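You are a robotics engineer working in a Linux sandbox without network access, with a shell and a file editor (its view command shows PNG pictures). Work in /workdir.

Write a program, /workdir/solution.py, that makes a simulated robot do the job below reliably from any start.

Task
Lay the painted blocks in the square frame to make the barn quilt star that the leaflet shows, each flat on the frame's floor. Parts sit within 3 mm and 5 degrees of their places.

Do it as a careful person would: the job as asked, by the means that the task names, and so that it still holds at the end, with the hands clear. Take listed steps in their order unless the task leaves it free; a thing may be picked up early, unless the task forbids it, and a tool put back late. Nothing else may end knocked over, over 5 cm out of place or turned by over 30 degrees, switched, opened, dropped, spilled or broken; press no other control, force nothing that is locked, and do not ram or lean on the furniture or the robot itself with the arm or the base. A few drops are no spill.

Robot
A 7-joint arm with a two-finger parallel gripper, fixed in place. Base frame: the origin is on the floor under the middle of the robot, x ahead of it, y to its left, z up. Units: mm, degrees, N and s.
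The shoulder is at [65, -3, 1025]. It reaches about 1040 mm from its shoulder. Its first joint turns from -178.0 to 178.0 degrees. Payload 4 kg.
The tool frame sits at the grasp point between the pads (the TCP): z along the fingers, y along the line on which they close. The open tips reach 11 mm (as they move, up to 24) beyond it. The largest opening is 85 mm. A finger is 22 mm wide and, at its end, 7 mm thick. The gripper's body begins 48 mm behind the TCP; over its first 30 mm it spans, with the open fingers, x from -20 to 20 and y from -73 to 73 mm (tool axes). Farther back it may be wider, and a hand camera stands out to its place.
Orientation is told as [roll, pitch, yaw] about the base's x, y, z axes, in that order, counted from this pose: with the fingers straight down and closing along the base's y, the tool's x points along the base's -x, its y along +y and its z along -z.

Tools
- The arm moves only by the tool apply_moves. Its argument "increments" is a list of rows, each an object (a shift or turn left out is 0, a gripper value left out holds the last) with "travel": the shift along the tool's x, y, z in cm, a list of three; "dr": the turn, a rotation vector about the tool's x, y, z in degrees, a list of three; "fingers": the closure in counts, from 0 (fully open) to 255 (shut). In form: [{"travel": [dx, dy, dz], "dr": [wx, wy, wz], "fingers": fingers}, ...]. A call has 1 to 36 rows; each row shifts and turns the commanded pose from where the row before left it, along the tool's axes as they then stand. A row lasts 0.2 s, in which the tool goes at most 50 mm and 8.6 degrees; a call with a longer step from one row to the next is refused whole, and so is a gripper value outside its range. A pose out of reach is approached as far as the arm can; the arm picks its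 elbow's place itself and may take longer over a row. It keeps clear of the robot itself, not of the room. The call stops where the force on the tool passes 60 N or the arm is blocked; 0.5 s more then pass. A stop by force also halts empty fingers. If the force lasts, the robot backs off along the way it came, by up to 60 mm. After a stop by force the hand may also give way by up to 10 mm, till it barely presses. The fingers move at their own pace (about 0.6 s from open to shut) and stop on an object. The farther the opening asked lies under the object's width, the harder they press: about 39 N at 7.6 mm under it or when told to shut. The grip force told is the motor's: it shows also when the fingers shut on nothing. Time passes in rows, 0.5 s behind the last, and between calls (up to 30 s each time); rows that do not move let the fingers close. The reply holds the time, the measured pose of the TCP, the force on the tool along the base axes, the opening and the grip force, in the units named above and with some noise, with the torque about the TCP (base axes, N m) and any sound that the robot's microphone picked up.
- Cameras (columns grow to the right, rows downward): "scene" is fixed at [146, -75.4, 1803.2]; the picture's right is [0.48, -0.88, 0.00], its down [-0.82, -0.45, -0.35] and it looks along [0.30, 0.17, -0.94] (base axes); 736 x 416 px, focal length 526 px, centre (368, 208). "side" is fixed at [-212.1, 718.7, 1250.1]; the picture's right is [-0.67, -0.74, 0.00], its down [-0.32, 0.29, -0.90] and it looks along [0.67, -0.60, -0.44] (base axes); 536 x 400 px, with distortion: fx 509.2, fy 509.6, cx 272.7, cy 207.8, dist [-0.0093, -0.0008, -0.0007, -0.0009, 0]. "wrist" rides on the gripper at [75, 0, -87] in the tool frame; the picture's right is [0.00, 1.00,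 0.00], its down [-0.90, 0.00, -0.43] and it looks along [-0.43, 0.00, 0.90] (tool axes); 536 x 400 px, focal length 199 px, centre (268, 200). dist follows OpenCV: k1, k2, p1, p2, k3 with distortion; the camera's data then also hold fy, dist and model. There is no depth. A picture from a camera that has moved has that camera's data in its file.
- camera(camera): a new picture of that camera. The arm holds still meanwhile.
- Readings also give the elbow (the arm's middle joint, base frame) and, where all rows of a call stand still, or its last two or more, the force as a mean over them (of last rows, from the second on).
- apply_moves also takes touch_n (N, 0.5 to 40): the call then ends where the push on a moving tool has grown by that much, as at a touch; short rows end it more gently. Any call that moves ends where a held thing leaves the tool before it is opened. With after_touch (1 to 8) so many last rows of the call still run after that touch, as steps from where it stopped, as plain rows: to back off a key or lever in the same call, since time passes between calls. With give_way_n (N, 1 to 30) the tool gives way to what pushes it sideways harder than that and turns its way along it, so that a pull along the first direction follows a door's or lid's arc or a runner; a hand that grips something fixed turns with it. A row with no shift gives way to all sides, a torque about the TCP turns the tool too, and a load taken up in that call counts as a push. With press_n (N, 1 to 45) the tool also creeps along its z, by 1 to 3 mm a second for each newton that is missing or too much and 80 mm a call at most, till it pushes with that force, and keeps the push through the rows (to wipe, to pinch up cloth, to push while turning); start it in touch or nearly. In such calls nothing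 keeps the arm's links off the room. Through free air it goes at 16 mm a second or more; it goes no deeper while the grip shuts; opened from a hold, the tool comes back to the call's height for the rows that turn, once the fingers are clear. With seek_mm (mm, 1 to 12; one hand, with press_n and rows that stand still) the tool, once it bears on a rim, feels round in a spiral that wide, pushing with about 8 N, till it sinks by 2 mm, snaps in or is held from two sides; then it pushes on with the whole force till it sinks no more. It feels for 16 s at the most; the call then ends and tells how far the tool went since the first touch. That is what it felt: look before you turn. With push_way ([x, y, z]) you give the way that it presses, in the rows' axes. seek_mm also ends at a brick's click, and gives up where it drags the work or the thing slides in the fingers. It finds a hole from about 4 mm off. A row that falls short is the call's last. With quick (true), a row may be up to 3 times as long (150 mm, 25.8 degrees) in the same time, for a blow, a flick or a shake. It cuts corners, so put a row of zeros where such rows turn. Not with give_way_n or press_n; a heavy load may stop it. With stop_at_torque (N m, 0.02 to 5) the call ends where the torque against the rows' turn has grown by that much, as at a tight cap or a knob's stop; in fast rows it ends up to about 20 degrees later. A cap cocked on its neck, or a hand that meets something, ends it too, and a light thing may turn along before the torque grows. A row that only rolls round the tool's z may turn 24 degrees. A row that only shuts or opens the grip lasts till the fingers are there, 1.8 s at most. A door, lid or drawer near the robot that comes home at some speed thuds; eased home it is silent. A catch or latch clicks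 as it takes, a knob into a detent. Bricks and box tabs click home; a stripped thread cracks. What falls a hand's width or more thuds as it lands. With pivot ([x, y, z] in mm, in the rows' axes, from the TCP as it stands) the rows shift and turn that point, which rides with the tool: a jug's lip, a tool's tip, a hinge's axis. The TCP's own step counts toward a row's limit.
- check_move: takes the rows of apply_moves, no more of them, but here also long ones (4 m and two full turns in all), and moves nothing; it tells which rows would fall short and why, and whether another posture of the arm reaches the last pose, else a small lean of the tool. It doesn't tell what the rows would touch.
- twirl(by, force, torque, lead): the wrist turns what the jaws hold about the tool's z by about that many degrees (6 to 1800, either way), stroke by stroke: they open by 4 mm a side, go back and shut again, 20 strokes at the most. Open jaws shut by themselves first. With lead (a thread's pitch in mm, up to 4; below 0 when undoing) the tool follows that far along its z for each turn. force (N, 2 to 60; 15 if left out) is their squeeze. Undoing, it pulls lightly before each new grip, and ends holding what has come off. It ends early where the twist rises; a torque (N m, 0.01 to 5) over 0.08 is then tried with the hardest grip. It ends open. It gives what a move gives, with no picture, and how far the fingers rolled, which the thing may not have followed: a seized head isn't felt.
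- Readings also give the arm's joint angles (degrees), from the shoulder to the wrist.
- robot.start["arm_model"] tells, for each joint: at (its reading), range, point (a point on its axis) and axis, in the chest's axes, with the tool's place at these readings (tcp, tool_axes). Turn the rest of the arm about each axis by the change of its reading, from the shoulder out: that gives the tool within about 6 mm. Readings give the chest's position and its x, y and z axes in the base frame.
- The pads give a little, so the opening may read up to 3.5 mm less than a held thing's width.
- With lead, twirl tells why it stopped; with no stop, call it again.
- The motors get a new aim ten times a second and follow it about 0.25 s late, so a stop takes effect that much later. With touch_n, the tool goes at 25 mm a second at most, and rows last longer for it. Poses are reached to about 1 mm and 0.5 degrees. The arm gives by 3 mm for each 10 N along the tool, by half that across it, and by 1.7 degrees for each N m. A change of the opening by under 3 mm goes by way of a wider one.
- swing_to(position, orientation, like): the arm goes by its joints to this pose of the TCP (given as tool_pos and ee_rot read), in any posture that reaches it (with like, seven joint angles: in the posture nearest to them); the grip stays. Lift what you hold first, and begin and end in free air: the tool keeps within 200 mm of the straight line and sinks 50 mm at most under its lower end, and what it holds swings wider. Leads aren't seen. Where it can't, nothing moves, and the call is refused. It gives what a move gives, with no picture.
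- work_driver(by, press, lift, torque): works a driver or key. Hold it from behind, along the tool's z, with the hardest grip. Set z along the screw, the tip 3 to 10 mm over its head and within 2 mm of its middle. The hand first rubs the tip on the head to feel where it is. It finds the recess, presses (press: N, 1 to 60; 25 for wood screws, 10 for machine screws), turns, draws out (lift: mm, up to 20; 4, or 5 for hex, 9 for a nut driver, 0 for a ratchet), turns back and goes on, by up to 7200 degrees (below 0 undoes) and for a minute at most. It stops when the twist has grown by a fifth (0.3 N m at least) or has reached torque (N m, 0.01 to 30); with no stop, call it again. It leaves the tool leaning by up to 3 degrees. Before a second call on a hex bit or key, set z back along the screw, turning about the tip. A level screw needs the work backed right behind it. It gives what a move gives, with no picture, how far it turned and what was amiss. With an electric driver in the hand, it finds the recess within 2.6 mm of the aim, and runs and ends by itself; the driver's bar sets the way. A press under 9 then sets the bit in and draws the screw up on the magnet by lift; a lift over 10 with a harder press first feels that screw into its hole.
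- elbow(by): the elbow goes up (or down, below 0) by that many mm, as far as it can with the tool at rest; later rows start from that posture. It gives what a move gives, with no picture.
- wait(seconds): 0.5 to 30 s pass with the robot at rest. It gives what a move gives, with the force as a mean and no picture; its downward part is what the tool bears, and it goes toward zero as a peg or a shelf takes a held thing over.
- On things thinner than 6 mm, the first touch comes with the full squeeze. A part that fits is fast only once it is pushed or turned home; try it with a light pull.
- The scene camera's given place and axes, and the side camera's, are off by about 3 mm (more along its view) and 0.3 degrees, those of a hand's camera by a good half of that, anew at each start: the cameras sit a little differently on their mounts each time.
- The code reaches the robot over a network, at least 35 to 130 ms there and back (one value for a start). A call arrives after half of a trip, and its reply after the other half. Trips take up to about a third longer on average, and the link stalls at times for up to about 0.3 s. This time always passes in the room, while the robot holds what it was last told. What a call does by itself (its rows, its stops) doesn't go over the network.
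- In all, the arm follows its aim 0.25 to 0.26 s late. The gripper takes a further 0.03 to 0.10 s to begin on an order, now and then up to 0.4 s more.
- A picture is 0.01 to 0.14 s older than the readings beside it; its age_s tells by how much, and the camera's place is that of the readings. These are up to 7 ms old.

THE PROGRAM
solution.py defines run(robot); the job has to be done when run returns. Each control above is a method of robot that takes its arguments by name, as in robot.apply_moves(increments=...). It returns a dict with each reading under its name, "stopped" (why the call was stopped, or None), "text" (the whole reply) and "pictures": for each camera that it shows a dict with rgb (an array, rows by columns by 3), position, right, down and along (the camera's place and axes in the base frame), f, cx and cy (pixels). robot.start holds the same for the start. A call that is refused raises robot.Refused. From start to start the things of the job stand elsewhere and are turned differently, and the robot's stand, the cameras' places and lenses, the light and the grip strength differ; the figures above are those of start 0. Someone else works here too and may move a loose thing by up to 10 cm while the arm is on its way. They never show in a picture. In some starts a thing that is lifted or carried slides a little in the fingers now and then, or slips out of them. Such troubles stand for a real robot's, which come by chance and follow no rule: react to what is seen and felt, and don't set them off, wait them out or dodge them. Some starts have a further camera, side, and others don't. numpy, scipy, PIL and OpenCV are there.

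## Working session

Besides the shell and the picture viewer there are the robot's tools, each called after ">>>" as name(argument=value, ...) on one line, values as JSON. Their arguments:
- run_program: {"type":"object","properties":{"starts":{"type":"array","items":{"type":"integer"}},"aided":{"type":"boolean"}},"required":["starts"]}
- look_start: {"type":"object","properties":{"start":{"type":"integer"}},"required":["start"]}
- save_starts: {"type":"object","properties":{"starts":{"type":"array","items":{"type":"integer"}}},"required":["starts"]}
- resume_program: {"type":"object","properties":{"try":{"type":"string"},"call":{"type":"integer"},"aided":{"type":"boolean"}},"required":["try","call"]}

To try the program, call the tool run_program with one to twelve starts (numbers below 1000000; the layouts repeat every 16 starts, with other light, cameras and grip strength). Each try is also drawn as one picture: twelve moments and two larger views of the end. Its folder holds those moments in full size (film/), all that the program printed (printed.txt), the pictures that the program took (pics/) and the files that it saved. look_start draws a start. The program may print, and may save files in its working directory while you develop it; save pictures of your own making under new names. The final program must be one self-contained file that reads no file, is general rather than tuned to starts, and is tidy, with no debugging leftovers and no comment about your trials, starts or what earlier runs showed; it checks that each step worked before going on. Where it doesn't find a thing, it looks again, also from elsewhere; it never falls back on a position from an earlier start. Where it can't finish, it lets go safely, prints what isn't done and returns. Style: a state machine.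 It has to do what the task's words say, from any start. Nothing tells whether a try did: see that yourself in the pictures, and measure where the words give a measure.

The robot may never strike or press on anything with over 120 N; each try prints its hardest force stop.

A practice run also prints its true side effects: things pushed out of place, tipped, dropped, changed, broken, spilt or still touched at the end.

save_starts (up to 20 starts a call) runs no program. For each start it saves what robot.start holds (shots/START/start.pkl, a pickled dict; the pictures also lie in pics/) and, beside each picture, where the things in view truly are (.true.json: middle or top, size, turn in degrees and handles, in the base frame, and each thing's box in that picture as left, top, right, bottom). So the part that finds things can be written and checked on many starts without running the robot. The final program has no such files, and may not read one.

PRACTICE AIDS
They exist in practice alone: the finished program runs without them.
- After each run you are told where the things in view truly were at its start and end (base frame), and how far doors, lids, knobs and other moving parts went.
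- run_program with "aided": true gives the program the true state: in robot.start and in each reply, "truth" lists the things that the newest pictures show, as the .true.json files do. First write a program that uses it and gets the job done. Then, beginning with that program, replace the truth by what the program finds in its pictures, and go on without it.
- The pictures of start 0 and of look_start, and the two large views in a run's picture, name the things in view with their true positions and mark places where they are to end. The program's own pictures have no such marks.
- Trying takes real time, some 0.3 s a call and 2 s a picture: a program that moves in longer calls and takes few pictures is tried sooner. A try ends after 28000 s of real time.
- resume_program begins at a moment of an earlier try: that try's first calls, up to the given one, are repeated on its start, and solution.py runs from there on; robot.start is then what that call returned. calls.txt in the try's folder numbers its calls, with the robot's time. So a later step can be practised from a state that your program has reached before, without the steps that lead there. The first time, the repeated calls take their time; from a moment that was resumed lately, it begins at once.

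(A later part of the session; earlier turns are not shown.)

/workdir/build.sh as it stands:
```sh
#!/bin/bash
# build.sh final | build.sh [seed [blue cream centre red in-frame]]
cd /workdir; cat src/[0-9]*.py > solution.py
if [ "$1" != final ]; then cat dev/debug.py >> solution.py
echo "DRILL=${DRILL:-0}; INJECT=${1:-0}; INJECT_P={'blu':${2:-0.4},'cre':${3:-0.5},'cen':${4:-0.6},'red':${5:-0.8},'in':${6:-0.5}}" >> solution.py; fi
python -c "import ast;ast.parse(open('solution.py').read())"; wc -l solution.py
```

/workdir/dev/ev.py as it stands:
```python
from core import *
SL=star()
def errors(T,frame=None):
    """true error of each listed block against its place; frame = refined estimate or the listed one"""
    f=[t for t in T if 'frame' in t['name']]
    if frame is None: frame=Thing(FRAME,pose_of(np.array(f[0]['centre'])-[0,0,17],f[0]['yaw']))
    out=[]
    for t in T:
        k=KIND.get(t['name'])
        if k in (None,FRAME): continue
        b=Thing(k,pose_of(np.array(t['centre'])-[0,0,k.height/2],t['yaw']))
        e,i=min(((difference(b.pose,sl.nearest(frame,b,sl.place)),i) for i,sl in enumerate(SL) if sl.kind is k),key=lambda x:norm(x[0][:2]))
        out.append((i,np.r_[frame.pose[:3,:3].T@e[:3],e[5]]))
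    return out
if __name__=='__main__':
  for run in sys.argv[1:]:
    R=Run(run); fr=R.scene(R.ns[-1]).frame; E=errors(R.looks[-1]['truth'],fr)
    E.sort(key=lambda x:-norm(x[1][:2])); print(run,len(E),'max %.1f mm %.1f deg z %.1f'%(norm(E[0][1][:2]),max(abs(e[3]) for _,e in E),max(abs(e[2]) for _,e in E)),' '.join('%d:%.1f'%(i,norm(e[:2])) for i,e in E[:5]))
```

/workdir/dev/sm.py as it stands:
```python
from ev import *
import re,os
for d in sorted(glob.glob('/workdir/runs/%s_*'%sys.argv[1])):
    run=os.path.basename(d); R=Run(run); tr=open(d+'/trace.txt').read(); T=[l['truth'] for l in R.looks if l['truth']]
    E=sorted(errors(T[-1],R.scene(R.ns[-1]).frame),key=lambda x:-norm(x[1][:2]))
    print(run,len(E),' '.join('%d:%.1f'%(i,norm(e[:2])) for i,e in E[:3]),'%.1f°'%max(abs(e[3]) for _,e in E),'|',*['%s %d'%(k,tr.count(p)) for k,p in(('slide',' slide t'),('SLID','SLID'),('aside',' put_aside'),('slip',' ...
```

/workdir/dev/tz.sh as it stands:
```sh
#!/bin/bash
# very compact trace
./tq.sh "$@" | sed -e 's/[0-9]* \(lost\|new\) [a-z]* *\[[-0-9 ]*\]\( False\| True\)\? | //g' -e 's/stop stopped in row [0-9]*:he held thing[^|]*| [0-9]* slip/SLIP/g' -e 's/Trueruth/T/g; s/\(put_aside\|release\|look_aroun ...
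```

```bash
cd /workdir && cat dev/debug.py && ./build.sh 7 0.2 0.2 0.35 0.3 0.6
```

```text
# ======== development trace (not part of the final program)
import pickle, time, traceback
class Tap:
    def __init__(s,robot): s.r=robot; s.start=robot.start; s.Refused=robot.Refused; s.n=0; s.truth=robot.start.get('truth'); s.log=[]; s.job=None; s.out=open('trace.txt','w')
    def P(s,*x): print(s.n,*x,file=s.out,flush=True)
    def __getattr__(s,name):
        f=getattr(s.r,name)
        def g(**k):
            s.n+=1
            try: o=f(**k)
            except s.Refused as e: s.P('   REFUSED',name,str(e)[:200]); raise
            if o.get('truth'): s.truth=o['truth']
            if o.get('stopped'): s.P('   stop',o['stopped'][:90],o.get('tool_pos'),o.get('contact_force'))
            if name!='camera':
                if 'out of reach' in o['text']: s.P('   REACH',o['text'][o['text'].index('out of reach'):][:200].split('\n')[0],o['joint angles'])
                for l in o['text'].split('\n'):
                    if 'sound' in l or 'heard' in l: s.P('   ',l[:100])
            s.log.append(dict(n=s.n,call=name,**{k:o.get(k) for k in('clock','tool_pos','ee_rot','opening','joint angles','stopped','contact_force','truth','gripper_force')}))
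            return o
        return g
def tilt_of(pose): return angle_between(pose[:3,2],UP)
def fmt(v): return '['+' '.join('%.1f'%x for x in np.ravel(v))+']'
def dump(t): return t and (t.kind.name,t.pose.copy(),t.sure,t.seen_from,t.known)
def run(robot):
    tap=Tap(robot); job=Job(tap); looks=[]; t0=time.time()
    if INJECT:
        rng=np.random.default_rng(int(abs(robot.start['tool_pos'][0])*1000)+int(robot.start['pictures']['wrist']['rgb'].sum())%1000+INJECT); done=set(); carry=job.carry
        def carry_and_drop():
            seat,_=job.held_seat()
            if job.slot in done or seat is None or job.scene.frame_lost: return carry()
            done.add(job.slot)
            if rng.random()>INJECT_P[job.slot.kind.name[:3]]: return carry()
            arm=job.arm; end=job.hover(job.holding(seat)); path=arm.between(arm.aim,end,5)
            if rng.random()<INJECT_P['in']: k=len(path)-1-int(rng.uniform(0,1)**1.5*min(len(path)-1,30))
            else: k=int(rng.uniform(0,len(path)-1))
            tilt=rng.uniform(0,30)*heading(rng.uniform(0,360))*(rng.random()<0.5)
            mid=job.hover(nudged(path[k],[0,0,0,*tilt]))
            if job.reach_cost(mid)==np.inf: mid=job.hover(path[k])
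            job.travel(mid); way=end[:3,3]-mid[:3,3]; way=way*min(1,60/max(norm(way),1))*[1,1,0]
            tap.P('   INJECT slot',job.slots.index(job.slot),fmt(mid[:3,3]),'in frame' if job.scene.in_frame(mid[:3,3],20) else '')
            arm.move(job.hover(nudged(mid,[*way,0,0,0])),step=20,opening=min(85,job.grip.width+20))
            raise Slipped
        job.carry=carry_and_drop
    if DRILL:
        rng=np.random.default_rng(DRILL+int(abs(robot.start['tool_pos'][0]))); done=set(); carry=job.carry
        def carry_and_hide():
            k=job.slots.index(job.slot); arm,sc,b=job.arm,job.scene,job.block
            if k in done or k in (2,3,6,7,14,15,16): return carry()
            done.add(k); ob=job.obstacles()
            inland=cv2.distanceTransform(sc.tabletop.astype(np.uint8),cv2.DIST_L2,3)*10
            if k in (0,4,8,9,10):
                S=at_height(sc.spots[inland>(45 if k==8 else 25)],sc.table+5); S=S[np.argsort(arm.bearing(S)[1]+rng.uniform(0,25,len(S)))][:300]; leans=(-15,-20,-25,-30)
            else:
                S=apply(sc.leaflet.pose,[(-b.kind.radius*rng.uniform(0.75,1.1),y,5) for y in rng.uniform(-200,200,60)]); leans=(15,20,25,30)
            S=S[np.min([t.distance(S) for t in sc.things(b,sc.leaflet)],axis=0)>b.kind.radius+12]
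            for s in S:
                for lean in leans:
                    for tw in rng.permutation(np.arange(-120,121,15)):
                        h=arm.facing(s,tw,lean); P=apply(h@job.in_hand,b.kind.corners); h=shifted(h,[*(s-P.mean(axis=0))[:2],sc.table+2-min(P[:,2].min(),lowest_point(h,job.grip.width+10))])
                        if job.reach_cost(h)<np.inf and ob.room(h,job.grip.width+10)>-6 and sc.leaflet.distance(apply(h@job.in_hand,b.kind.corners)).min()>3:
                            tap.P('   INJECT slot',k,fmt(s),'d%.0f'%arm.bearing(s)[1],lean)
                            job.travel(job.hover(backed(h,40))); arm.move(backed(h,40),h,step=8,touch=4); arm.held_width=0; arm.fingers(job.grip.width+10); arm.move(backed(h,40),step=8); raise Slipped
            return carry()
        job.carry=carry_and_hide
    def traced(name):
        f=getattr(job,name)
        def g(*a,**k):
            b=job.block; tap.P(name,'t%.0f'%job.arm.reply['clock'],*([b.kind.name[:4],fmt([*b.place,yaw_of(b.pose),tilt_of(b.pose)])] if b and name in('approach','examine','release','look_around','put_aside','slide','make_room') else []),
              *(['slot',job.slots.index(job.slot),'direct' if job.direct else 'ASIDE','w%.0f lean %d cost %.0f open %.0f'%(job.grip.width,job.grip.lean,job.grip.cost,job.opening)] if name=='grasp' else []),
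              *([fmt(job.arm.joints)] if name in('grasp','insert') else []))
            try: r=f(*a,**k)
            except (ValueError,cv2.error,Blocked,robot.Refused) as e: tap.P('   EXC',traceback.format_exc()[-600:] if isinstance(e,(ValueError,cv2.error)) else repr(e)[:150]); raise
            if name=='examine' and b in job.scene.blocks: tap.P('   found',fmt([*b.middle,tilt_of(b.pose)]),b.sure,'truth',*[(t['centre'],t['tilt']) for t in tap.truth or [] if t['name'][:1] in 'bls' and 'frame' not in t['name'] and t['name'].split()[-2 if 'tri' in t['name'] else 0]==b.kind.name.split()[0] and norm(np.array(t['centre'])-b.middle)<30])
            if name=='calibrate': tap.P('   mount',fmt(job.mount[:3,3]),'frame',fmt([*job.scene.frame.place,yaw_of(job.scene.frame.pose)]))
            def err(sl,o):
                e=difference(o.pose,sl.nearest(job.scene.frame,o,sl.place)); q=(job.scene.frame.pose)[:3,:3]; return np.r_[(q.T@e[:3])[:2],e[5]]
            if name in('release','slide') and job.scene.in_frame(job.block.place):
                sl=min((q for q in job.slots if q.kind is job.block.kind),key=lambda q:norm(err(q,job.block)[:2])); tap.P('   PLACED',job.slots.index(sl),fmt(err(sl,job.block)),job.block.sure,job.scene.frame.sure)
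            if name=='measure':
                E={k:(err(sl,o),o.sure) for k,sl in enumerate(job.slots) for o in [job.occupant(sl,(8,15))] if o}
                tap.P('   measured',len(E),'worst',' '.join('%d:%s%s'%(k,fmt(e),'' if su else '?') for k,(e,su) in sorted(E.items(),key=lambda it:-max(norm(it[1][0][:2]),abs(it[1][0][2])*.6)-9*(not it[1][1]))[:3]))
            return r
        setattr(job,name,g)
    for name in ('begin find_frame find_leaflet feel_floor calibrate survey examine approach look_around grasp carry insert release put_aside recover_from_slip miss search_frame back_off measure finish slide make_room straighten regain_frame give_up').split():
        if hasattr(job,name): traced(name)
    pic=job.picture
    def picture():
        v=pic(); s=job.scene
        looks.append(dict(n=tap.n,hand=v.hand,opening=job.arm.opening,mount=job.mount,tint=job.table_tint,things=[dump(t) for t in [s.frame,s.leaflet,*s.blocks]],in_hand=job.in_hand,block=s.blocks.index(job.block) if job.block in s.blocks else None,truth=tap.truth))
        return v
    job.picture=picture
    lk=job.look
    def look():
        s=job.scene; f0=s.frame.pose.copy(); h0=job.in_hand; b0=list(s.blocks); s0=job.slid; v=lk()
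        d=difference(s.frame.pose,f0)
        if norm(d)>1.5: tap.P('   frame moved',fmt(d[[0,1,5]]))
        if h0 is not None:
            d=difference(job.in_hand,h0)
            if job.slid and not s0: tap.P('   SLID',fmt(d))
        for b in b0:
            if b not in s.blocks: tap.P('   lost',b.kind.name[:4],fmt(b.place))
        if job.tries['searches of the table'] and job.block:
            for b in s.blocks:
                if b not in b0: tap.P('   new',b.kind.name[:4],fmt(b.place),b.sure)
        return v
    job.look=look
    try: job.run()
    except Exception: tap.P(traceback.format_exc()); print('CRASH',traceback.format_exc()[-300:])
    tap.P('end',' '.join('%s=%d'%(k.replace('tries to ','')[:14],v) for k,v in job.tries.items() if v>1),'real %.0f'%(time.time()-t0)); pickle.dump(dict(looks=looks,log=tap.log),open('dev.pkl','wb'))
2073 solution.py
```

>>> run_program(starts=[220,228,229,230,231,232], aided=true)

```text
start 220: the program ran to its end; ended at 1268 s after 742 calls; force stops 0; side effects: none; picture: runs/031_start220/film.png
truly, at the start (base frame, mm): square quilt frame middle [504.0, 58.0, 757.0], turned -97.0 degrees; blue square block middle [313.0, -273.0, 749.0], turned 106.0 degrees; large cream triangle middle [548.0, -131.0, 749.0], turned 157.0 degrees; small red triangle middle [461.0, -396.0, 755.0], turned -165.0 degrees; small red triangle middle [500.0, -252.0, 755.0], turned 76.0 degrees; blue square block middle [388.0, 472.0, 749.0], turned -151.0 degrees; large cream triangle middle [418.0, -203.0, 749.0], turned -106.0 degrees; small red triangle middle [633.0, -136.0, 755.0], turned 89.0 degrees; small red triangle middle [580.0, -264.0, 755.0], turned -160.0 degrees; blue square block middle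 [317.0, -37.0, 749.0], turned 71.0 degrees; large cream triangle middle [531.0, 493.0, 749.0], turned -45.0 degrees; small red triangle middle [519.0, 361.0, 755.0], turned -75.0 degrees; small red triangle middle [445.0, 366.0, 755.0], turned 58.0 degrees; blue square block middle [309.0, 229.0, 749.0], turned -51.0 degrees; large cream triangle middle [424.0, 241.0, 749.0], turned -87.0 degrees; small red triangle middle [586.0, 266.0, 755.0], turned -41.0 degrees
truly, at the end (base frame, mm): square quilt frame middle [504.0, 58.0, 757.0], turned -97.0 degrees; blue square block middle [563.0, -17.0, 776.0], turned 173.0 degrees; large cream triangle middle [511.0, 126.0, 776.0], turned 173.0 degrees; small red triangle middle [564.0, 85.0, 782.0], turned 38.0 degrees; small red triangle middle [464.0, 4.0, 782.0], turned 38.0 degrees; blue square block middle [579.0, 118.0, 776.0], turned 173.0 degrees; large cream triangle middle [496.0, -10.0, 776.0], turned -7.0 degrees; small red triangle middle [442.0, 31.0, 782.0], turned -141.0 degrees; small red triangle middle [531.0, -2.0, 782.0], turned -52.0 degrees; blue square block middle [444.0, 134.0, 776.0], turned 83.0 degrees; large cream triangle middle [572.0, 51.0, 776.0], turned 83.0 degrees; small red triangle middle [543.0, 111.0, 782.0], turned 38.0 degrees; small red triangle middle [450.0, 98.0, 782.0], turned -52.0 degrees; blue square block middle [428.0, -1.0, 776.0], turned -96.0 degrees; large cream triangle middle [435.0, 66.0, 776.0], turned -97.0 degrees; small red triangle middle [477.0, 118.0, 782.0], turned 128.0 degrees
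The star is laid.

start 228: the program ran to its end; ended at 1358 s after 764 calls; force stops 0; side effects: none; picture: runs/031_start228/film.png
truly, at the start (base frame, mm): square quilt frame middle [446.0, 64.0, 757.0], turned -86.0 degrees; blue square block middle [324.0, -376.0, 749.0], turned 68.0 degrees; large cream triangle middle [684.0, -248.0, 749.0], turned 80.0 degrees; small red triangle middle [451.0, -177.0, 755.0], turned 175.0 degrees; small red triangle middle [628.0, 110.0, 755.0], turned -107.0 degrees; blue square block middle [323.0, 585.0, 749.0], turned -164.0 degrees; large cream triangle middle [373.0, -276.0, 749.0], turned 95.0 degrees; small red triangle middle [516.0, -290.0, 755.0], turned 178.0 degrees; small red triangle middle [574.0, -126.0, 755.0], turned 129.0 degrees; blue square block middle [298.0, 283.0, 749.0], turned 116.0 degrees; large cream triangle middle [667.0, 457.0, 749.0], turned -155.0 degrees; small red triangle middle [665.0, 347.0, 755.0], turned -52.0 degrees; small red triangle middle [397.0, 440.0, 755.0], turned -116.0 degrees; blue square block middle [280.0, 106.0, 749.0], turned 98.0 degrees; large cream triangle middle [478.0, 261.0, 749.0], turned -112.0 degrees; small red triangle middle [388.0, 291.0, 755.0], turned -81.0 degrees
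truly, at the end (base frame, mm): square quilt frame middle [446.0, 64.0, 757.0], turned -86.0 degrees; blue square block middle [383.0, -8.0, 776.0], turned 95.0 degrees; large cream triangle middle [378.0, 60.0, 776.0], turned -86.0 degrees; small red triangle middle [386.0, 93.0, 782.0], turned -41.0 degrees; small red triangle middle [500.0, 102.0, 782.0], turned 48.0 degrees; blue square block middle [519.0, 1.0, 776.0], turned 94.0 degrees; large cream triangle middle [441.0, 132.0, 776.0], turned -176.0 degrees; small red triangle middle [416.0, 5.0, 782.0], turned 50.0 degrees; small red triangle middle [476.0, 123.0, 782.0], turned -131.0 degrees; blue square block middle [373.0, 126.0, 776.0], turned 94.0 degrees; large cream triangle middle [452.0, -4.0, 776.0], turned 5.0 degrees; small red triangle middle [392.0, 27.0, 782.0], turned -130.0 degrees; small red triangle middle [483.0, 10.0, 782.0], turned -40.0 degrees; blue square block middle [509.0, 136.0, 776.0], turned 94.0 degrees; large cream triangle middle [514.0, 68.0, 776.0], turned 94.0 degrees; small red triangle middle [407.0, 118.0, 782.0], turned 139.0 degrees
The star is laid.

start 229: the program ran to its end; ended at 1172 s after 689 calls; force stops 0; side effects: none; picture: runs/031_start229/film.png
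truly, at the start (base frame, mm): square quilt frame middle [546.0, 90.0, 757.0], turned -88.0 degrees; blue square block middle [558.0, -191.0, 749.0], turned 165.0 degrees; large cream triangle middle [415.0, -272.0, 749.0], turned -118.0 degrees; small red triangle middle [660.0, -86.0, 755.0], turned 139.0 degrees; small red triangle middle [379.0, 56.0, 755.0], turned -122.0 degrees; blue square block middle [366.0, 536.0, 749.0], turned 63.0 degrees; large cream triangle middle [533.0, -101.0, 749.0], turned -90.0 degrees; small red triangle middle [618.0, -270.0, 755.0], turned -105.0 degrees; small red triangle middle [762.0, -206.0, 755.0], turned 150.0 degrees; blue square block middle [380.0, 377.0, 749.0], turned -138.0 degrees; large cream triangle middle [569.0, 388.0, 749.0], turned 2.0 degrees; small red triangle middle [527.0, 268.0, 755.0], turned 104.0 degrees; small red triangle middle [770.0, 487.0, 755.0], turned -138.0 degrees; blue square block middle [383.0, 275.0, 749.0], turned -94.0 degrees; large cream triangle middle [368.0, 144.0, 749.0], turned -176.0 degrees; small red triangle middle [662.0, 352.0, 755.0], turned 151.0 degrees
truly, at the end (base frame, mm): square quilt frame middle [546.0, 90.0, 757.0], turned -88.0 degrees; blue square block middle [476.0, 155.0, 776.0], turned -178.0 degrees; large cream triangle middle [548.0, 21.0, 776.0], turned 2.0 degrees; small red triangle middle [578.0, 148.0, 782.0], turned -133.0 degrees; small red triangle middle [603.0, 60.0, 782.0], turned -42.0 degrees; blue square block middle [617.0, 24.0, 776.0], turned 2.0 degrees; large cream triangle middle [544.0, 158.0, 776.0], turned -178.0 degrees; small red triangle middle [490.0, 53.0, 782.0], turned -132.0 degrees; small red triangle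 middle [515.0, 31.0, 782.0], turned -133.0 degrees; blue square block middle [481.0, 19.0, 776.0], turned -178.0 degrees; large cream triangle middle [478.0, 88.0, 776.0], turned -88.0 degrees; small red triangle middle [602.0, 127.0, 782.0], turned 46.0 degrees; small red triangle middle [581.0, 34.0, 782.0], turned -42.0 degrees; blue square block middle [612.0, 161.0, 776.0], turned -88.0 degrees; large cream triangle middle [615.0, 92.0, 776.0], turned 92.0 degrees; small red triangle middle [488.0, 122.0, 782.0], turned -43.0 degrees
The star is laid.

start 230: the program ran to its end; ended at 1356 s after 788 calls; force stops 0; side effects: none; picture: runs/031_start230/film.png
truly, at the start (base frame, mm): square quilt frame middle [402.0, 57.0, 757.0], turned -88.0 degrees; blue square block middle [328.0, -276.0, 749.0], turned -99.0 degrees; large cream triangle middle [551.0, -349.0, 749.0], turned -128.0 degrees; small red triangle middle [567.0, -185.0, 755.0], turned 95.0 degrees; small red triangle middle [592.0, 102.0, 755.0], turned -62.0 degrees; blue square block middle [661.0, 323.0, 749.0], turned -158.0 degrees; large cream triangle middle [455.0, -107.0, 749.0], turned 0.0 degrees; small red triangle middle [662.0, 28.0, 755.0], turned 107.0 degrees; small red triangle middle [352.0, -383.0, 755.0], turned -123.0 degrees; blue square block middle [374.0, 248.0, 749.0], turned 28.0 degrees; large cream triangle middle [527.0, 246.0, 749.0], turned -164.0 degrees; small red triangle middle [468.0, 563.0, 755.0], turned -29.0 degrees; small red triangle middle [627.0, 416.0, 755.0], turned -43.0 degrees; blue square block middle [362.0, 493.0, 749.0], turned 112.0 degrees; large cream triangle middle [395.0, 404.0, 749.0], turned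 -45.0 degrees; small red triangle middle [533.0, 431.0, 755.0], turned -119.0 degrees
truly, at the end (base frame, mm): square quilt frame middle [402.0, 57.0, 757.0], turned -88.0 degrees; blue square block middle [332.0, 122.0, 776.0], turned -88.0 degrees; large cream triangle middle [334.0, 55.0, 776.0], turned -88.0 degrees; small red triangle middle [434.0, 114.0, 782.0], turned -134.0 degrees; small red triangle middle [458.0, 92.0, 782.0], turned 47.0 degrees; blue square block middle [337.0, -14.0, 776.0], turned 92.0 degrees; large cream triangle middle [471.0, 59.0, 776.0], turned 92.0 degrees; small red triangle middle [366.0, 111.0, 782.0], turned 137.0 degrees; small red triangle middle [459.0, 25.0, 782.0], turned 136.0 degrees; blue square block middle [468.0, 127.0, 776.0], turned 2.0 degrees; large cream triangle middle [399.0, 125.0, 776.0], turned -178.0 degrees; small red triangle middle [438.0, 1.0, 782.0], turned -44.0 degrees; small red triangle middle [371.0, -2.0, 782.0], turned 47.0 degrees; blue square block middle [473.0, -9.0, 776.0], turned 2.0 degrees; large cream triangle middle [405.0, -12.0, 776.0], turned 2.0 degrees; small red triangle middle [347.0, 21.0, 782.0], turned -132.0 degrees
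The star is laid.

start 231: the program ran to its end; ended at 4285 s after 1665 calls; force stops 0; side effects: none; picture: runs/031_start231/film.png
truly, at the start (base frame, mm): square quilt frame middle [445.0, 16.0, 757.0], turned -178.0 degrees; blue square block middle [718.0, -338.0, 749.0], turned 61.0 degrees; large cream triangle middle [297.0, -405.0, 749.0], turned 77.0 degrees; small red triangle middle [402.0, -345.0, 755.0], turned -124.0 degrees; small red triangle middle [309.0, -295.0, 755.0], turned -136.0 degrees; blue square block middle [526.0, 406.0, 749.0], turned -33.0 degrees; large cream triangle middle [425.0, -457.0, 749.0], turned 29.0 degrees; small red triangle middle [361.0, -178.0, 755.0], turned 48.0 degrees; small red triangle middle [275.0, -89.0, 755.0], turned 48.0 degrees; blue square block middle [388.0, 266.0, 749.0], turned 21.0 degrees; large cream triangle middle [289.0, 151.0, 749.0], turned -95.0 degrees; small red triangle middle [480.0, 270.0, 755.0], turned -96.0 degrees; small red triangle middle [480.0, 189.0, 755.0], turned -120.0 degrees; blue square block middle [333.0, 375.0, 749.0], turned -30.0 degrees; large cream triangle middle [576.0, 183.0, 749.0], turned 166.0 degrees; small red triangle middle [673.0, 335.0, 755.0], turned 40.0 degrees
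truly, at the end (base frame, mm): square quilt frame middle [445.0, 16.0, 757.0], turned -178.0 degrees; blue square block middle [515.0, -49.0, 776.0], turned 92.0 degrees; large cream triangle middle [377.0, 14.0, 776.0], turned -88.0 degrees; small red triangle middle [402.0, -345.0, 755.0], turned -124.0 degrees; small red triangle middle [309.0, -295.0, 755.0], turned -136.0 degrees; blue square block middle [379.0, -54.0, 776.0], turned -88.0 degrees; large cream triangle middle [447.0, -52.0, 776.0], turned 2.0 degrees; small red triangle middle [361.0, -178.0, 755.0], turned 48.0 degrees; small red triangle middle [275.0, -89.0, 755.0], turned 48.0 degrees; blue square block middle [510.0, 87.0, 776.0], turned 2.0 degrees; large cream triangle middle [513.0, 19.0, 776.0], turned 91.0 degrees; small red triangle middle [480.0, 270.0, 755.0], turned -96.0 degrees; small red triangle middle [505.0, 52.0, 787.0], turned -71.0 degrees; blue square block middle [374.0, 82.0, 776.0], turned -88.0 degrees; large cream triangle middle [443.0, 85.0, 776.0], turned -178.0 degrees; small red triangle middle [673.0, 335.0, 755.0], turned 40.0 degrees
Not finished (too many tries to reach a block). Not in place: 8 x red triangle.

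start 232: the program ran to its end; ended at 1205 s after 706 calls; force stops 0; side effects: none; picture: runs/031_start232/film.png
truly, at the start (base frame, mm): square quilt frame middle [479.0, 392.0, 757.0], turned 47.0 degrees; blue square block middle [589.0, -4.0, 749.0], turned -147.0 degrees; large cream triangle middle [650.0, 143.0, 749.0], turned 121.0 degrees; small red triangle middle [391.0, 152.0, 755.0], turned 117.0 degrees; small red triangle middle [693.0, 242.0, 755.0], turned -103.0 degrees; blue square block middle [158.0, 451.0, 749.0], turned 107.0 degrees; large cream triangle middle [746.0, 328.0, 749.0], turned -51.0 degrees; small red triangle middle [600.0, 229.0, 755.0], turned -36.0 degrees; small red triangle middle [676.0, 405.0, 755.0], turned 142.0 degrees; blue square block middle [158.0, 714.0, 749.0], turned -96.0 degrees; large cream triangle middle [123.0, 550.0, 749.0], turned 32.0 degrees; small red triangle middle [213.0, 779.0, 755.0], turned -79.0 degrees; small red triangle middle [286.0, 692.0, 755.0], turned -96.0 degrees; blue square block middle [352.0, 261.0, 749.0], turned -171.0 degrees; large cream triangle middle [350.0, 583.0, 749.0], turned -4.0 degrees; small red triangle middle [269.0, 421.0, 755.0], turned 95.0 degrees
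truly, at the end (base frame, mm): square quilt frame middle [479.0, 392.0, 757.0], turned 47.0 degrees; blue square block middle [482.0, 296.0, 776.0], turned -133.0 degrees; large cream triangle middle [526.0, 442.0, 776.0], turned 137.0 degrees; small red triangle middle [542.0, 410.0, 782.0], turned -177.0 degrees; small red triangle middle [417.0, 373.0, 782.0], turned 2.0 degrees; blue square block middle [383.0, 388.0, 776.0], turned 47.0 degrees; large cream triangle middle [528.0, 345.0, 776.0], turned 47.0 degrees; small red triangle middle [414.0, 406.0, 782.0], turned 2.0 degrees; small red triangle middle [493.0, 456.0, 782.0], turned 92.0 degrees; blue square block middle [575.0, 395.0, 776.0], turned -133.0 degrees; large cream triangle middle [430.0, 440.0, 776.0], turned -133.0 degrees; small red triangle middle [542.0, 378.0, 782.0], turned 2.0 degrees; small red triangle middle [498.0, 329.0, 782.0], turned 92.0 degrees; blue square block middle [476.0, 488.0, 776.0], turned -133.0 degrees; large cream triangle middle [433.0, 341.0, 776.0], turned -43.0 degrees; small red triangle middle [461.0, 456.0, 782.0], turned -88.0 degrees
The star is laid.
```

```bash
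cd /workdir/dev && python sm.py 031; cat ty.sh; ./ty.sh 031_start231 | head -150
```

```text
031_start220 15 12:2.5 11:1.6 7:1.4 179.8° | slide 1 SLID 2 aside 4 slip 5 ins 20 exam 8 meas 2 lost 9 new 14 | 1419
031_start228 15 11:1.7 12:1.5 6:1.2 1.0° | slide 11 aside 2 slip 3 ins 20 exam 4 meas 14 new 4 | 1491
031_start229 15 13:1.7 7:1.6 16:1.6 179.7° | slide 1 aside 3 slip 3 ins 21 exam 7 meas 4 lost 7 new 13 | 1325
031_start230 15 11:1.5 5:1.5 16:1.2 1.1° | slide 1 SLID 2 aside 5 slip 6 ins 19 exam 11 meas 4 lost 5 new 12 | 1553
031_start231 15 10:326.2 14:304.3 14:274.9 179.0° | aside 1 slip 4 ins 9 exam 110 lost 114 new 132 | 4479
031_start232 15 6:1.7 5:1.6 15:1.4 179.9° | slide 2 SLID 1 aside 3 slip 4 ins 20 exam 7 meas 6 lost 6 new 7 | 1321
#!/bin/bash
./tz.sh "$@" | grep -v "^[0-9]* release | [0-9]* grasp slot [0-9]* [^|]*| $" | sed -e 's/[0-9]* put_aside | [0-9]* release/aside/; s/[0-9]* look_around | [0-9]* examine | //; s/ | [0-9]* slip//; s/grasp slot/g/; s/lean /L/; s/cost /c/; s/measured \([0-9]*\) worst/M\1/' | cut -c1-330
0 begin | 2 find_frame | 6 find_leaflet | 8 feel_floor | 14 calibrate | 26 mount [75 -1 -85] frame [444 16 740 2] | 26 survey | 34 g 0  | 
189 INJECT slot 7 [442 -146 860]  | 215 found [436 -134 749 0] T [437, -135, 749], 0) | 217 g 7  | 
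245 SLIP | 262 found [554 -223 758 0] T | 264 g 8  | 
274 INJECT slot 8 [455 -5 858] in frame | 300 found [446 0 794 14] T | 302 g 8 ASIDE w44 L0 c0 | 
aside | 322 g 8  | 
352 INJECT slot 9 [499 61 861] in frame | 378 found [505 52 786 64] T [505, 52, 787], 64) | 380 look_around | 380 examine | 388 found [505 52 786 64] T [505, 52, 787], 64) | 390 look_around | 390 examine | 398 found [505 52 786 64] T [505, 52, 787], 64) | 400 look_around | 400 examine | 408 found [505 52 786 64] T [505, 52, 787]
```

```bash
cd /workdir && sed -n 312,388p src/6_job.py; cat src/5_plan.py
```

```text
        next_block, beside = self.beside_slot(laid)
        beside = [block for block in beside if self.setbacks[block] < 2]
        return beside[:1] if beside and best_seat(self.scene, next_block, next_block.pose)[1] <= 0.8 else []

    def hemming(self, laid):
        """The blocks of later steps that lie beside the next slot, if they leave the fingers no room there."""
        step, obstacles = BLOCKS.index(self.slot.kind), self.obstacles()
        later = [block for block in self.beside_slot(laid)[1] if BLOCKS.index(block.kind) > step]
        if later and not any(self.laying_cost(grip, obstacles) < self.DROP_COST for grip in GRIPS[self.slot.kind]):
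            return later
        return []

    def choose_among(self, wanted):
        """Picks the block that is easiest to lay, else one that can be taken to a better place."""
        wanted.sort(key=lambda block: norm(block.place - self.scene.frame.place) + 200 * self.setbacks[block])
        for direct, limit in ((True, self.DROP_COST), (True, np.inf), (False, np.inf)):
            if any(block.sure and self.plan(block, direct) < limit for block in wanted):
                return self.approach
        self.block = next((block for block in wanted if not block.sure), wanted[0])
        return self.make_room if self.block.sure else self.examine

    def seat(self, hold, width, obstacles):
        """The best way to lay a block in the slot, with the hand at hold in its frame.

        Returns the cost, the block's pose and how far above the floor it has to be let go."""
        options = [(np.inf, None, 0)]
        for turn in self.slot.kind.turns:
            pose = self.scene.frame.pose @ self.slot.aim @ turn
            cost = self.reach_cost(pose @ hold)
            for drop in (0, 5, 8, 11) if cost < np.inf else ():
                room = obstacles.room(raised(pose @ hold, drop), width + 4.5)
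                if room > 0.7:
                    options.append((cost + 3 * max(0.0, 2.5 - room) + (drop and self.DROP_COST + drop), pose, drop))
        return min(options, key=lambda option: option[0])

    def laying_cost(self, grip, obstacles):
        return self.seat(grip.hand, grip.width, obstacles)[0] if grip.lean < 20 else np.inf

    def plan(self, block, direct, turn_cost=1):
        """Chooses a block and a grip on it, and returns the cost. A direct grip also lays it in its slot."""
        self.block, best = block, np.inf
        if direct and (block.kind is not self.slot.kind or not self.scene.lies_flat(block)):
            return best
        obstacles = Obstacles(self.scene, block)
        for grip in GRIPS[block.kind]:
            hand = block.pose @ grip.hand
            if grip.cost > best or direct and grip.lean > 20:
                continue
            cost = (grip.cost + 4 * (self.setbacks[grip] + self.setbacks[grip.width]) + self.reach_cost(hand)
                    + turn_cost * min(norm(difference(hand, self.arm.aim)[3:]) / 30, 1))
            if cost >= best:
                continue
            room, opening = max((obstacles.room(hand, grip.width + spare) - (12 - spare) / 4, grip.width + spare)
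                                for spare in (5, 12))
            cost += 2 * max(0.0, 5 - room) + (0 if room > -0.7 else np.inf)
            if direct and cost < best:
                cost += self.laying_cost(grip, obstacles)
            if cost < best:
                best, self.direct, self.grip, self.opening = cost, direct, grip, opening
        return best

    def measure(self):
        """Measures the frame and the blocks in it from its four sides."""
        self.count("checks of the star", 60)
        self.scene.measure(self.look_round_frame())
        self.measured = True
        return self.choose

    def examine(self):
        """Looks at a block from four sides to learn how it lies."""
        self.count("examinations of a block", 120)
        scene, block = self.scene, self.block
        scene.examine(block, self.look_from_all_sides(block.middle, (-135, -45, 45, 135), 0.6))
        return self.choose if block in scene.blocks or self.setbacks[block.kind] > 3 else self.look_around

    # ---- picking a block up


# ---------------------------------------------------------------- grips, places and room for the hand

MOST_LEAN = 63
LET_GO = 7  # by how much the fingers open to let go of a tipped block


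@functools.lru_cache(maxsize=None)
def hand_shape(opening):
    """The faces of the hand's convex parts, where each part's faces begin, and the corners."""
    parts = [np.vstack(part) for part in gripper_parts(opening)]
    parts.append(np.vstack([slab(76, -50, 50, z) for z in (-70, -350)]) + [26, 0, 0])
    faces = [np.unique(ConvexHull(part).equations.round(5), axis=0) for part in parts]
    return np.vstack(faces), np.cumsum([0] + [len(part) for part in faces[:-1]]), np.vstack(parts)


def lowest_point(hand, opening):
    return apply(hand, hand_shape(round(opening))[2])[:, 2].min()


def tips_on(point, hand):
    """The shut hand shifted so that its lowest part is at a point."""
    corners = apply(hand, hand_shape(0)[2])
    return shifted(hand, point - corners[corners[:, 2] < corners[:, 2].min() + 1].mean(axis=0))


def ways_down(kind, hand, width):
    """How a block can be set on the table with the hand at this pose in its frame, the best way first.

    Each way is a cost, the direction in the block's frame that points down and whether the block is then tipped.
    One that is held by its two faces is tipped onto an edge, so that it sinks flat, or else set on a side again."""
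    def best(downs, costs, tipped):
        lean = angle_between(downs, hand[:3, 2])
        spare = (kind.corners @ downs.T).max(axis=0) - (hand_corners @ downs.T).max(axis=0)
        costs = np.where((lean < MOST_LEAN) & (spare > 0.5), costs + lean / 2, np.inf)
        return costs.min(), downs[costs.argmin()], tipped

    sides, hand_corners = kind.solids[0].normals[2:], apply(hand, hand_shape(round(width + LET_GO))[2])
    ways = [best(-UP[None], 0, False), best(sides, 80, False)]
    askew = angle_between(sides, hand[:3, 2])
    if abs(hand[2, 1]) > 0.9 and askew.min() < 25:
        tilts = np.arange(32, 47, 2)
        downs = np.outer(np.sin(np.radians(tilts)), sides[askew.argmin()]) - np.outer(np.cos(np.radians(tilts)), UP)
        ways.append(best(downs, tilts - 20 + askew.min(), True))
    return sorted((way for way in ways if way[0] < np.inf), key=lambda way: way[0])


def drawn_away(hand):
    """A leaning hand drawn back on a level: its upper pad lays a tipped block flat as the lower one leaves it."""
    way = hand[:3, 2] * [1, 1, 0]
    return shifted(hand, -32 * way / norm(way))


class Grip:
    """A pose of the hand in a block's frame, the width between the pads and a cost for choosing it."""

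    def __init__(self, kind, tips, width, cost):
        self.hand, self.width = backed(tips, tip_reach(width)), width
        self.lean = lean_of(tips)
        self.cost = cost + min((way[0] for way in ways_down(kind, self.hand, width)), default=np.inf)


def top_grips(kind, holds):
    """Every way to make the holds (spot, yaw, width, depth, cost) from above: from either side, upright or leaning."""
    grips = []
    for hold, turn, side, lean in itertools.product(holds, kind.turns[:2], (0, 180), range(-72, 73, 8)):
        spot, yaw, width, depth, cost = hold
        slope = abs(np.sin(np.radians(lean)))
        tips = turn @ hand_pose([*spot, kind.height - depth + 3 * slope], yaw + side) @ pose_of(tilt=(0, lean, 0))
        grips.append(Grip(kind, backed(tips, -7 * slope ** 3), width, cost))
    return grips


def face_grips(kind):
    """Grips on the two flat faces of a block that lies on its side."""
    solid, grips = kind.solids[0], []
    for angle, short, aside, side in itertools.product(range(0, 360, 15), (6, 11), (0, -10, 10), (-90, 90)):
        tips = pose_of(solid.middle, angle) @ pose_of((-short, aside, 0), tilt=(0, 90, 0)) @ pose_of(yaw=side)
        if solid.distance(apply(tips, [[-4, 0, -6], [4, 0, -6]])).max() < 0:
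            grips.append(Grip(kind, tips, kind.height, (short + abs(aside)) / 3))
    return grips


def leg_holds(height, cost):
    """One pad flat on a triangle's short side, the other on the opposite corner."""
    return [((side * (height / 2 - 3), -3), side * 45, height * np.sqrt(2), 9, cost) for side in (-1, 1)]


# The red triangles meet apex to apex, so the second of a pair is held by its two sharp corners. The last has
# neighbours at all its corners; it is held by its very top, lowered well into its gap and let go the rest of the way.
GRIPS = {kind: sorted((grip for grip in grips if grip.cost < np.inf), key=lambda grip: grip.cost) for kind, grips in {
    CORNER: top_grips(CORNER, [((shift, 0), 0, 44, 8, abs(shift) / 3) for shift in (0, -10, 10)]) + face_grips(CORNER),
    SIDE: top_grips(SIDE, [((0, 0), 0, 43.3, 8, 0)] + leg_holds(43, 12)) + face_grips(SIDE),
    CENTRE: top_grips(CENTRE, [((0, 0), 45, 44, 13, 0)]),
    POINT: top_grips(POINT, [((0, 0), 0, 30.4, 8, 0), ((0, 0), 0, 30.4, 5.5, 2), ((0, -19), 90, 58.5, 9, 3),
                             ((0, -9), 90, 58.5, 9, 6)] + leg_holds(30, 14)) + face_grips(POINT),
}.items()}


class Slot:
    """A block's place in the frame, and the aim, which lies a little outward to leave more room for the red points."""

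    def __init__(self, kind, quarter, spot, yaw, outward):
        self.kind = kind
        self.place, self.aim = (pose_of(yaw=quarter) @ pose_of([*point, FLOOR_HEIGHT], yaw)
                                for point in (spot, np.add(spot, outward)))

    def nearest(self, frame, block, local):
        """Of the like poses that the place or the aim stands for, the one nearest to the block."""
        return min((frame.pose @ local @ turn for turn in self.kind.turns),
                   key=lambda pose: norm(difference(block.pose, pose)[3:]))

    def holds(self, frame, block, shift, turn):
        error = difference(block.pose, self.nearest(frame, block, self.place))
        return block.kind is self.kind and norm(error[:3]) < shift and norm(error[3:]) < turn


def star():
    """The places in the leaflet's order, the red points going once round the star."""
    side = 2 * UNIT - (GAP + SIDE.corners[:, 0].max()) / 2
    inward = UNIT / 2 - (GAP + POINT.corners[:, 0].max()) / np.sqrt(8)
    return ([Slot(CORNER, quarter, (1.5 * UNIT, 1.5 * UNIT), 0, (0.9, 0.9)) for quarter in QUARTERS]
            + [Slot(SIDE, quarter, (side, 0), 90, (1.1, 0)) for quarter in QUARTERS]
            + [Slot(CENTRE, 0, (0, 0), 0, (0, 0))]
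            + [Slot(POINT, quarter, *place) for quarter in QUARTERS
               for place in (((UNIT + inward, UNIT - inward), 45, (0.6, 0.3)),
                             ((UNIT - inward, UNIT + inward), -135, (0.3, 0.6)))])


class Obstacles:
    """The surfaces that the hand has to keep clear of."""

    PLENTY = 8.0

    def __init__(self, scene, *but):
        self.table = scene.table
        self.leaflet = apply(scene.leaflet.pose, LEAFLET.surface)
        self.points = np.vstack([apply(thing.pose, thing.kind.surface) for thing in scene.things(scene.leaflet, *but)])

    def gap(self, points, hand, opening):
        faces, starts, _ = hand_shape(round(opening))
        local = apply(inverse(hand), points)
        local = local[(abs(local[:, :2]) < 135).all(axis=1) & (local[:, 2] < 55)]
        return np.maximum.reduceat(local @ faces[:, :3].T + faces[:, 3], starts, axis=1).min() if len(local) else np.inf

    def from_leaflet(self, hand, opening):
        return self.gap(self.leaflet, hand, opening) - 14

    def room(self, hand, opening):
        """The gap between the hand at this pose and the nearest thing, up to PLENTY."""
        lowest = lowest_point(hand, opening)
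        high = self.points[self.points[:, 2] > lowest - self.PLENTY]
        gaps = 1.5 * (lowest - self.table), self.gap(high, hand, opening), self.from_leaflet(hand, opening)
        return min(self.PLENTY, *gaps)

    def top_near(self, place, radius):
        return self.points[norm(self.points[:, :2] - place[:2]) < radius, 2].max(initial=self.table)


def gaps_around(scene, block, poses):
    """For each pose of a block in the frame, its gaps to the walls and to each neighbour."""
    solid = block.kind.solids[0]
    corners = apply(poses, solid.corners)
    gaps = list(FRAME_OPENING / 2 - abs(apply(inverse(scene.frame.pose) @ poses, solid.corners)[..., :2]).max(axis=1).T)
    for other in neighbours(scene, block, poses[0]):
        body = other.kind.solids[0]
        theirs = apply(inverse(poses), apply(other.pose, body.corners))
        ours = apply(inverse(other.pose), corners.reshape(-1, 3)).reshape(corners.shape)
        gaps.append(np.maximum((ours @ body.normals[2:].T - body.offsets[2:]).min(axis=1).max(axis=1),
                               (theirs @ solid.normals[2:].T - solid.offsets[2:]).min(axis=1).max(axis=1)))
    return np.array(gaps)


def neighbours(scene, block, pose):
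    """The blocks that lie close beside a block at this pose."""
    points = apply(pose, block.kind.points)
    return [other for other in scene.blocks if other is not block and other.distance(points).min() < 7]


def best_seat(scene, block, aim):
    """The pose close to the aim that keeps the most room to the walls and to the neighbours, and its narrowest gap."""
    def score(poses):
        tight = np.maximum(2.0 - gaps_around(scene, block, poses), 0)
        away = ((apply(poses, block.kind.corners) - apply(aim, block.kind.corners)) ** 2).sum(axis=-1).mean(axis=-1)
        return -(tight ** 2).sum(axis=0) - 0.25 * away

    pose, _ = search(score, aim, [1.5, 1.5, 0, 0, 0, 1.5], 150, 4)
    return pose, gaps_around(scene, block, pose[None]).min()
```

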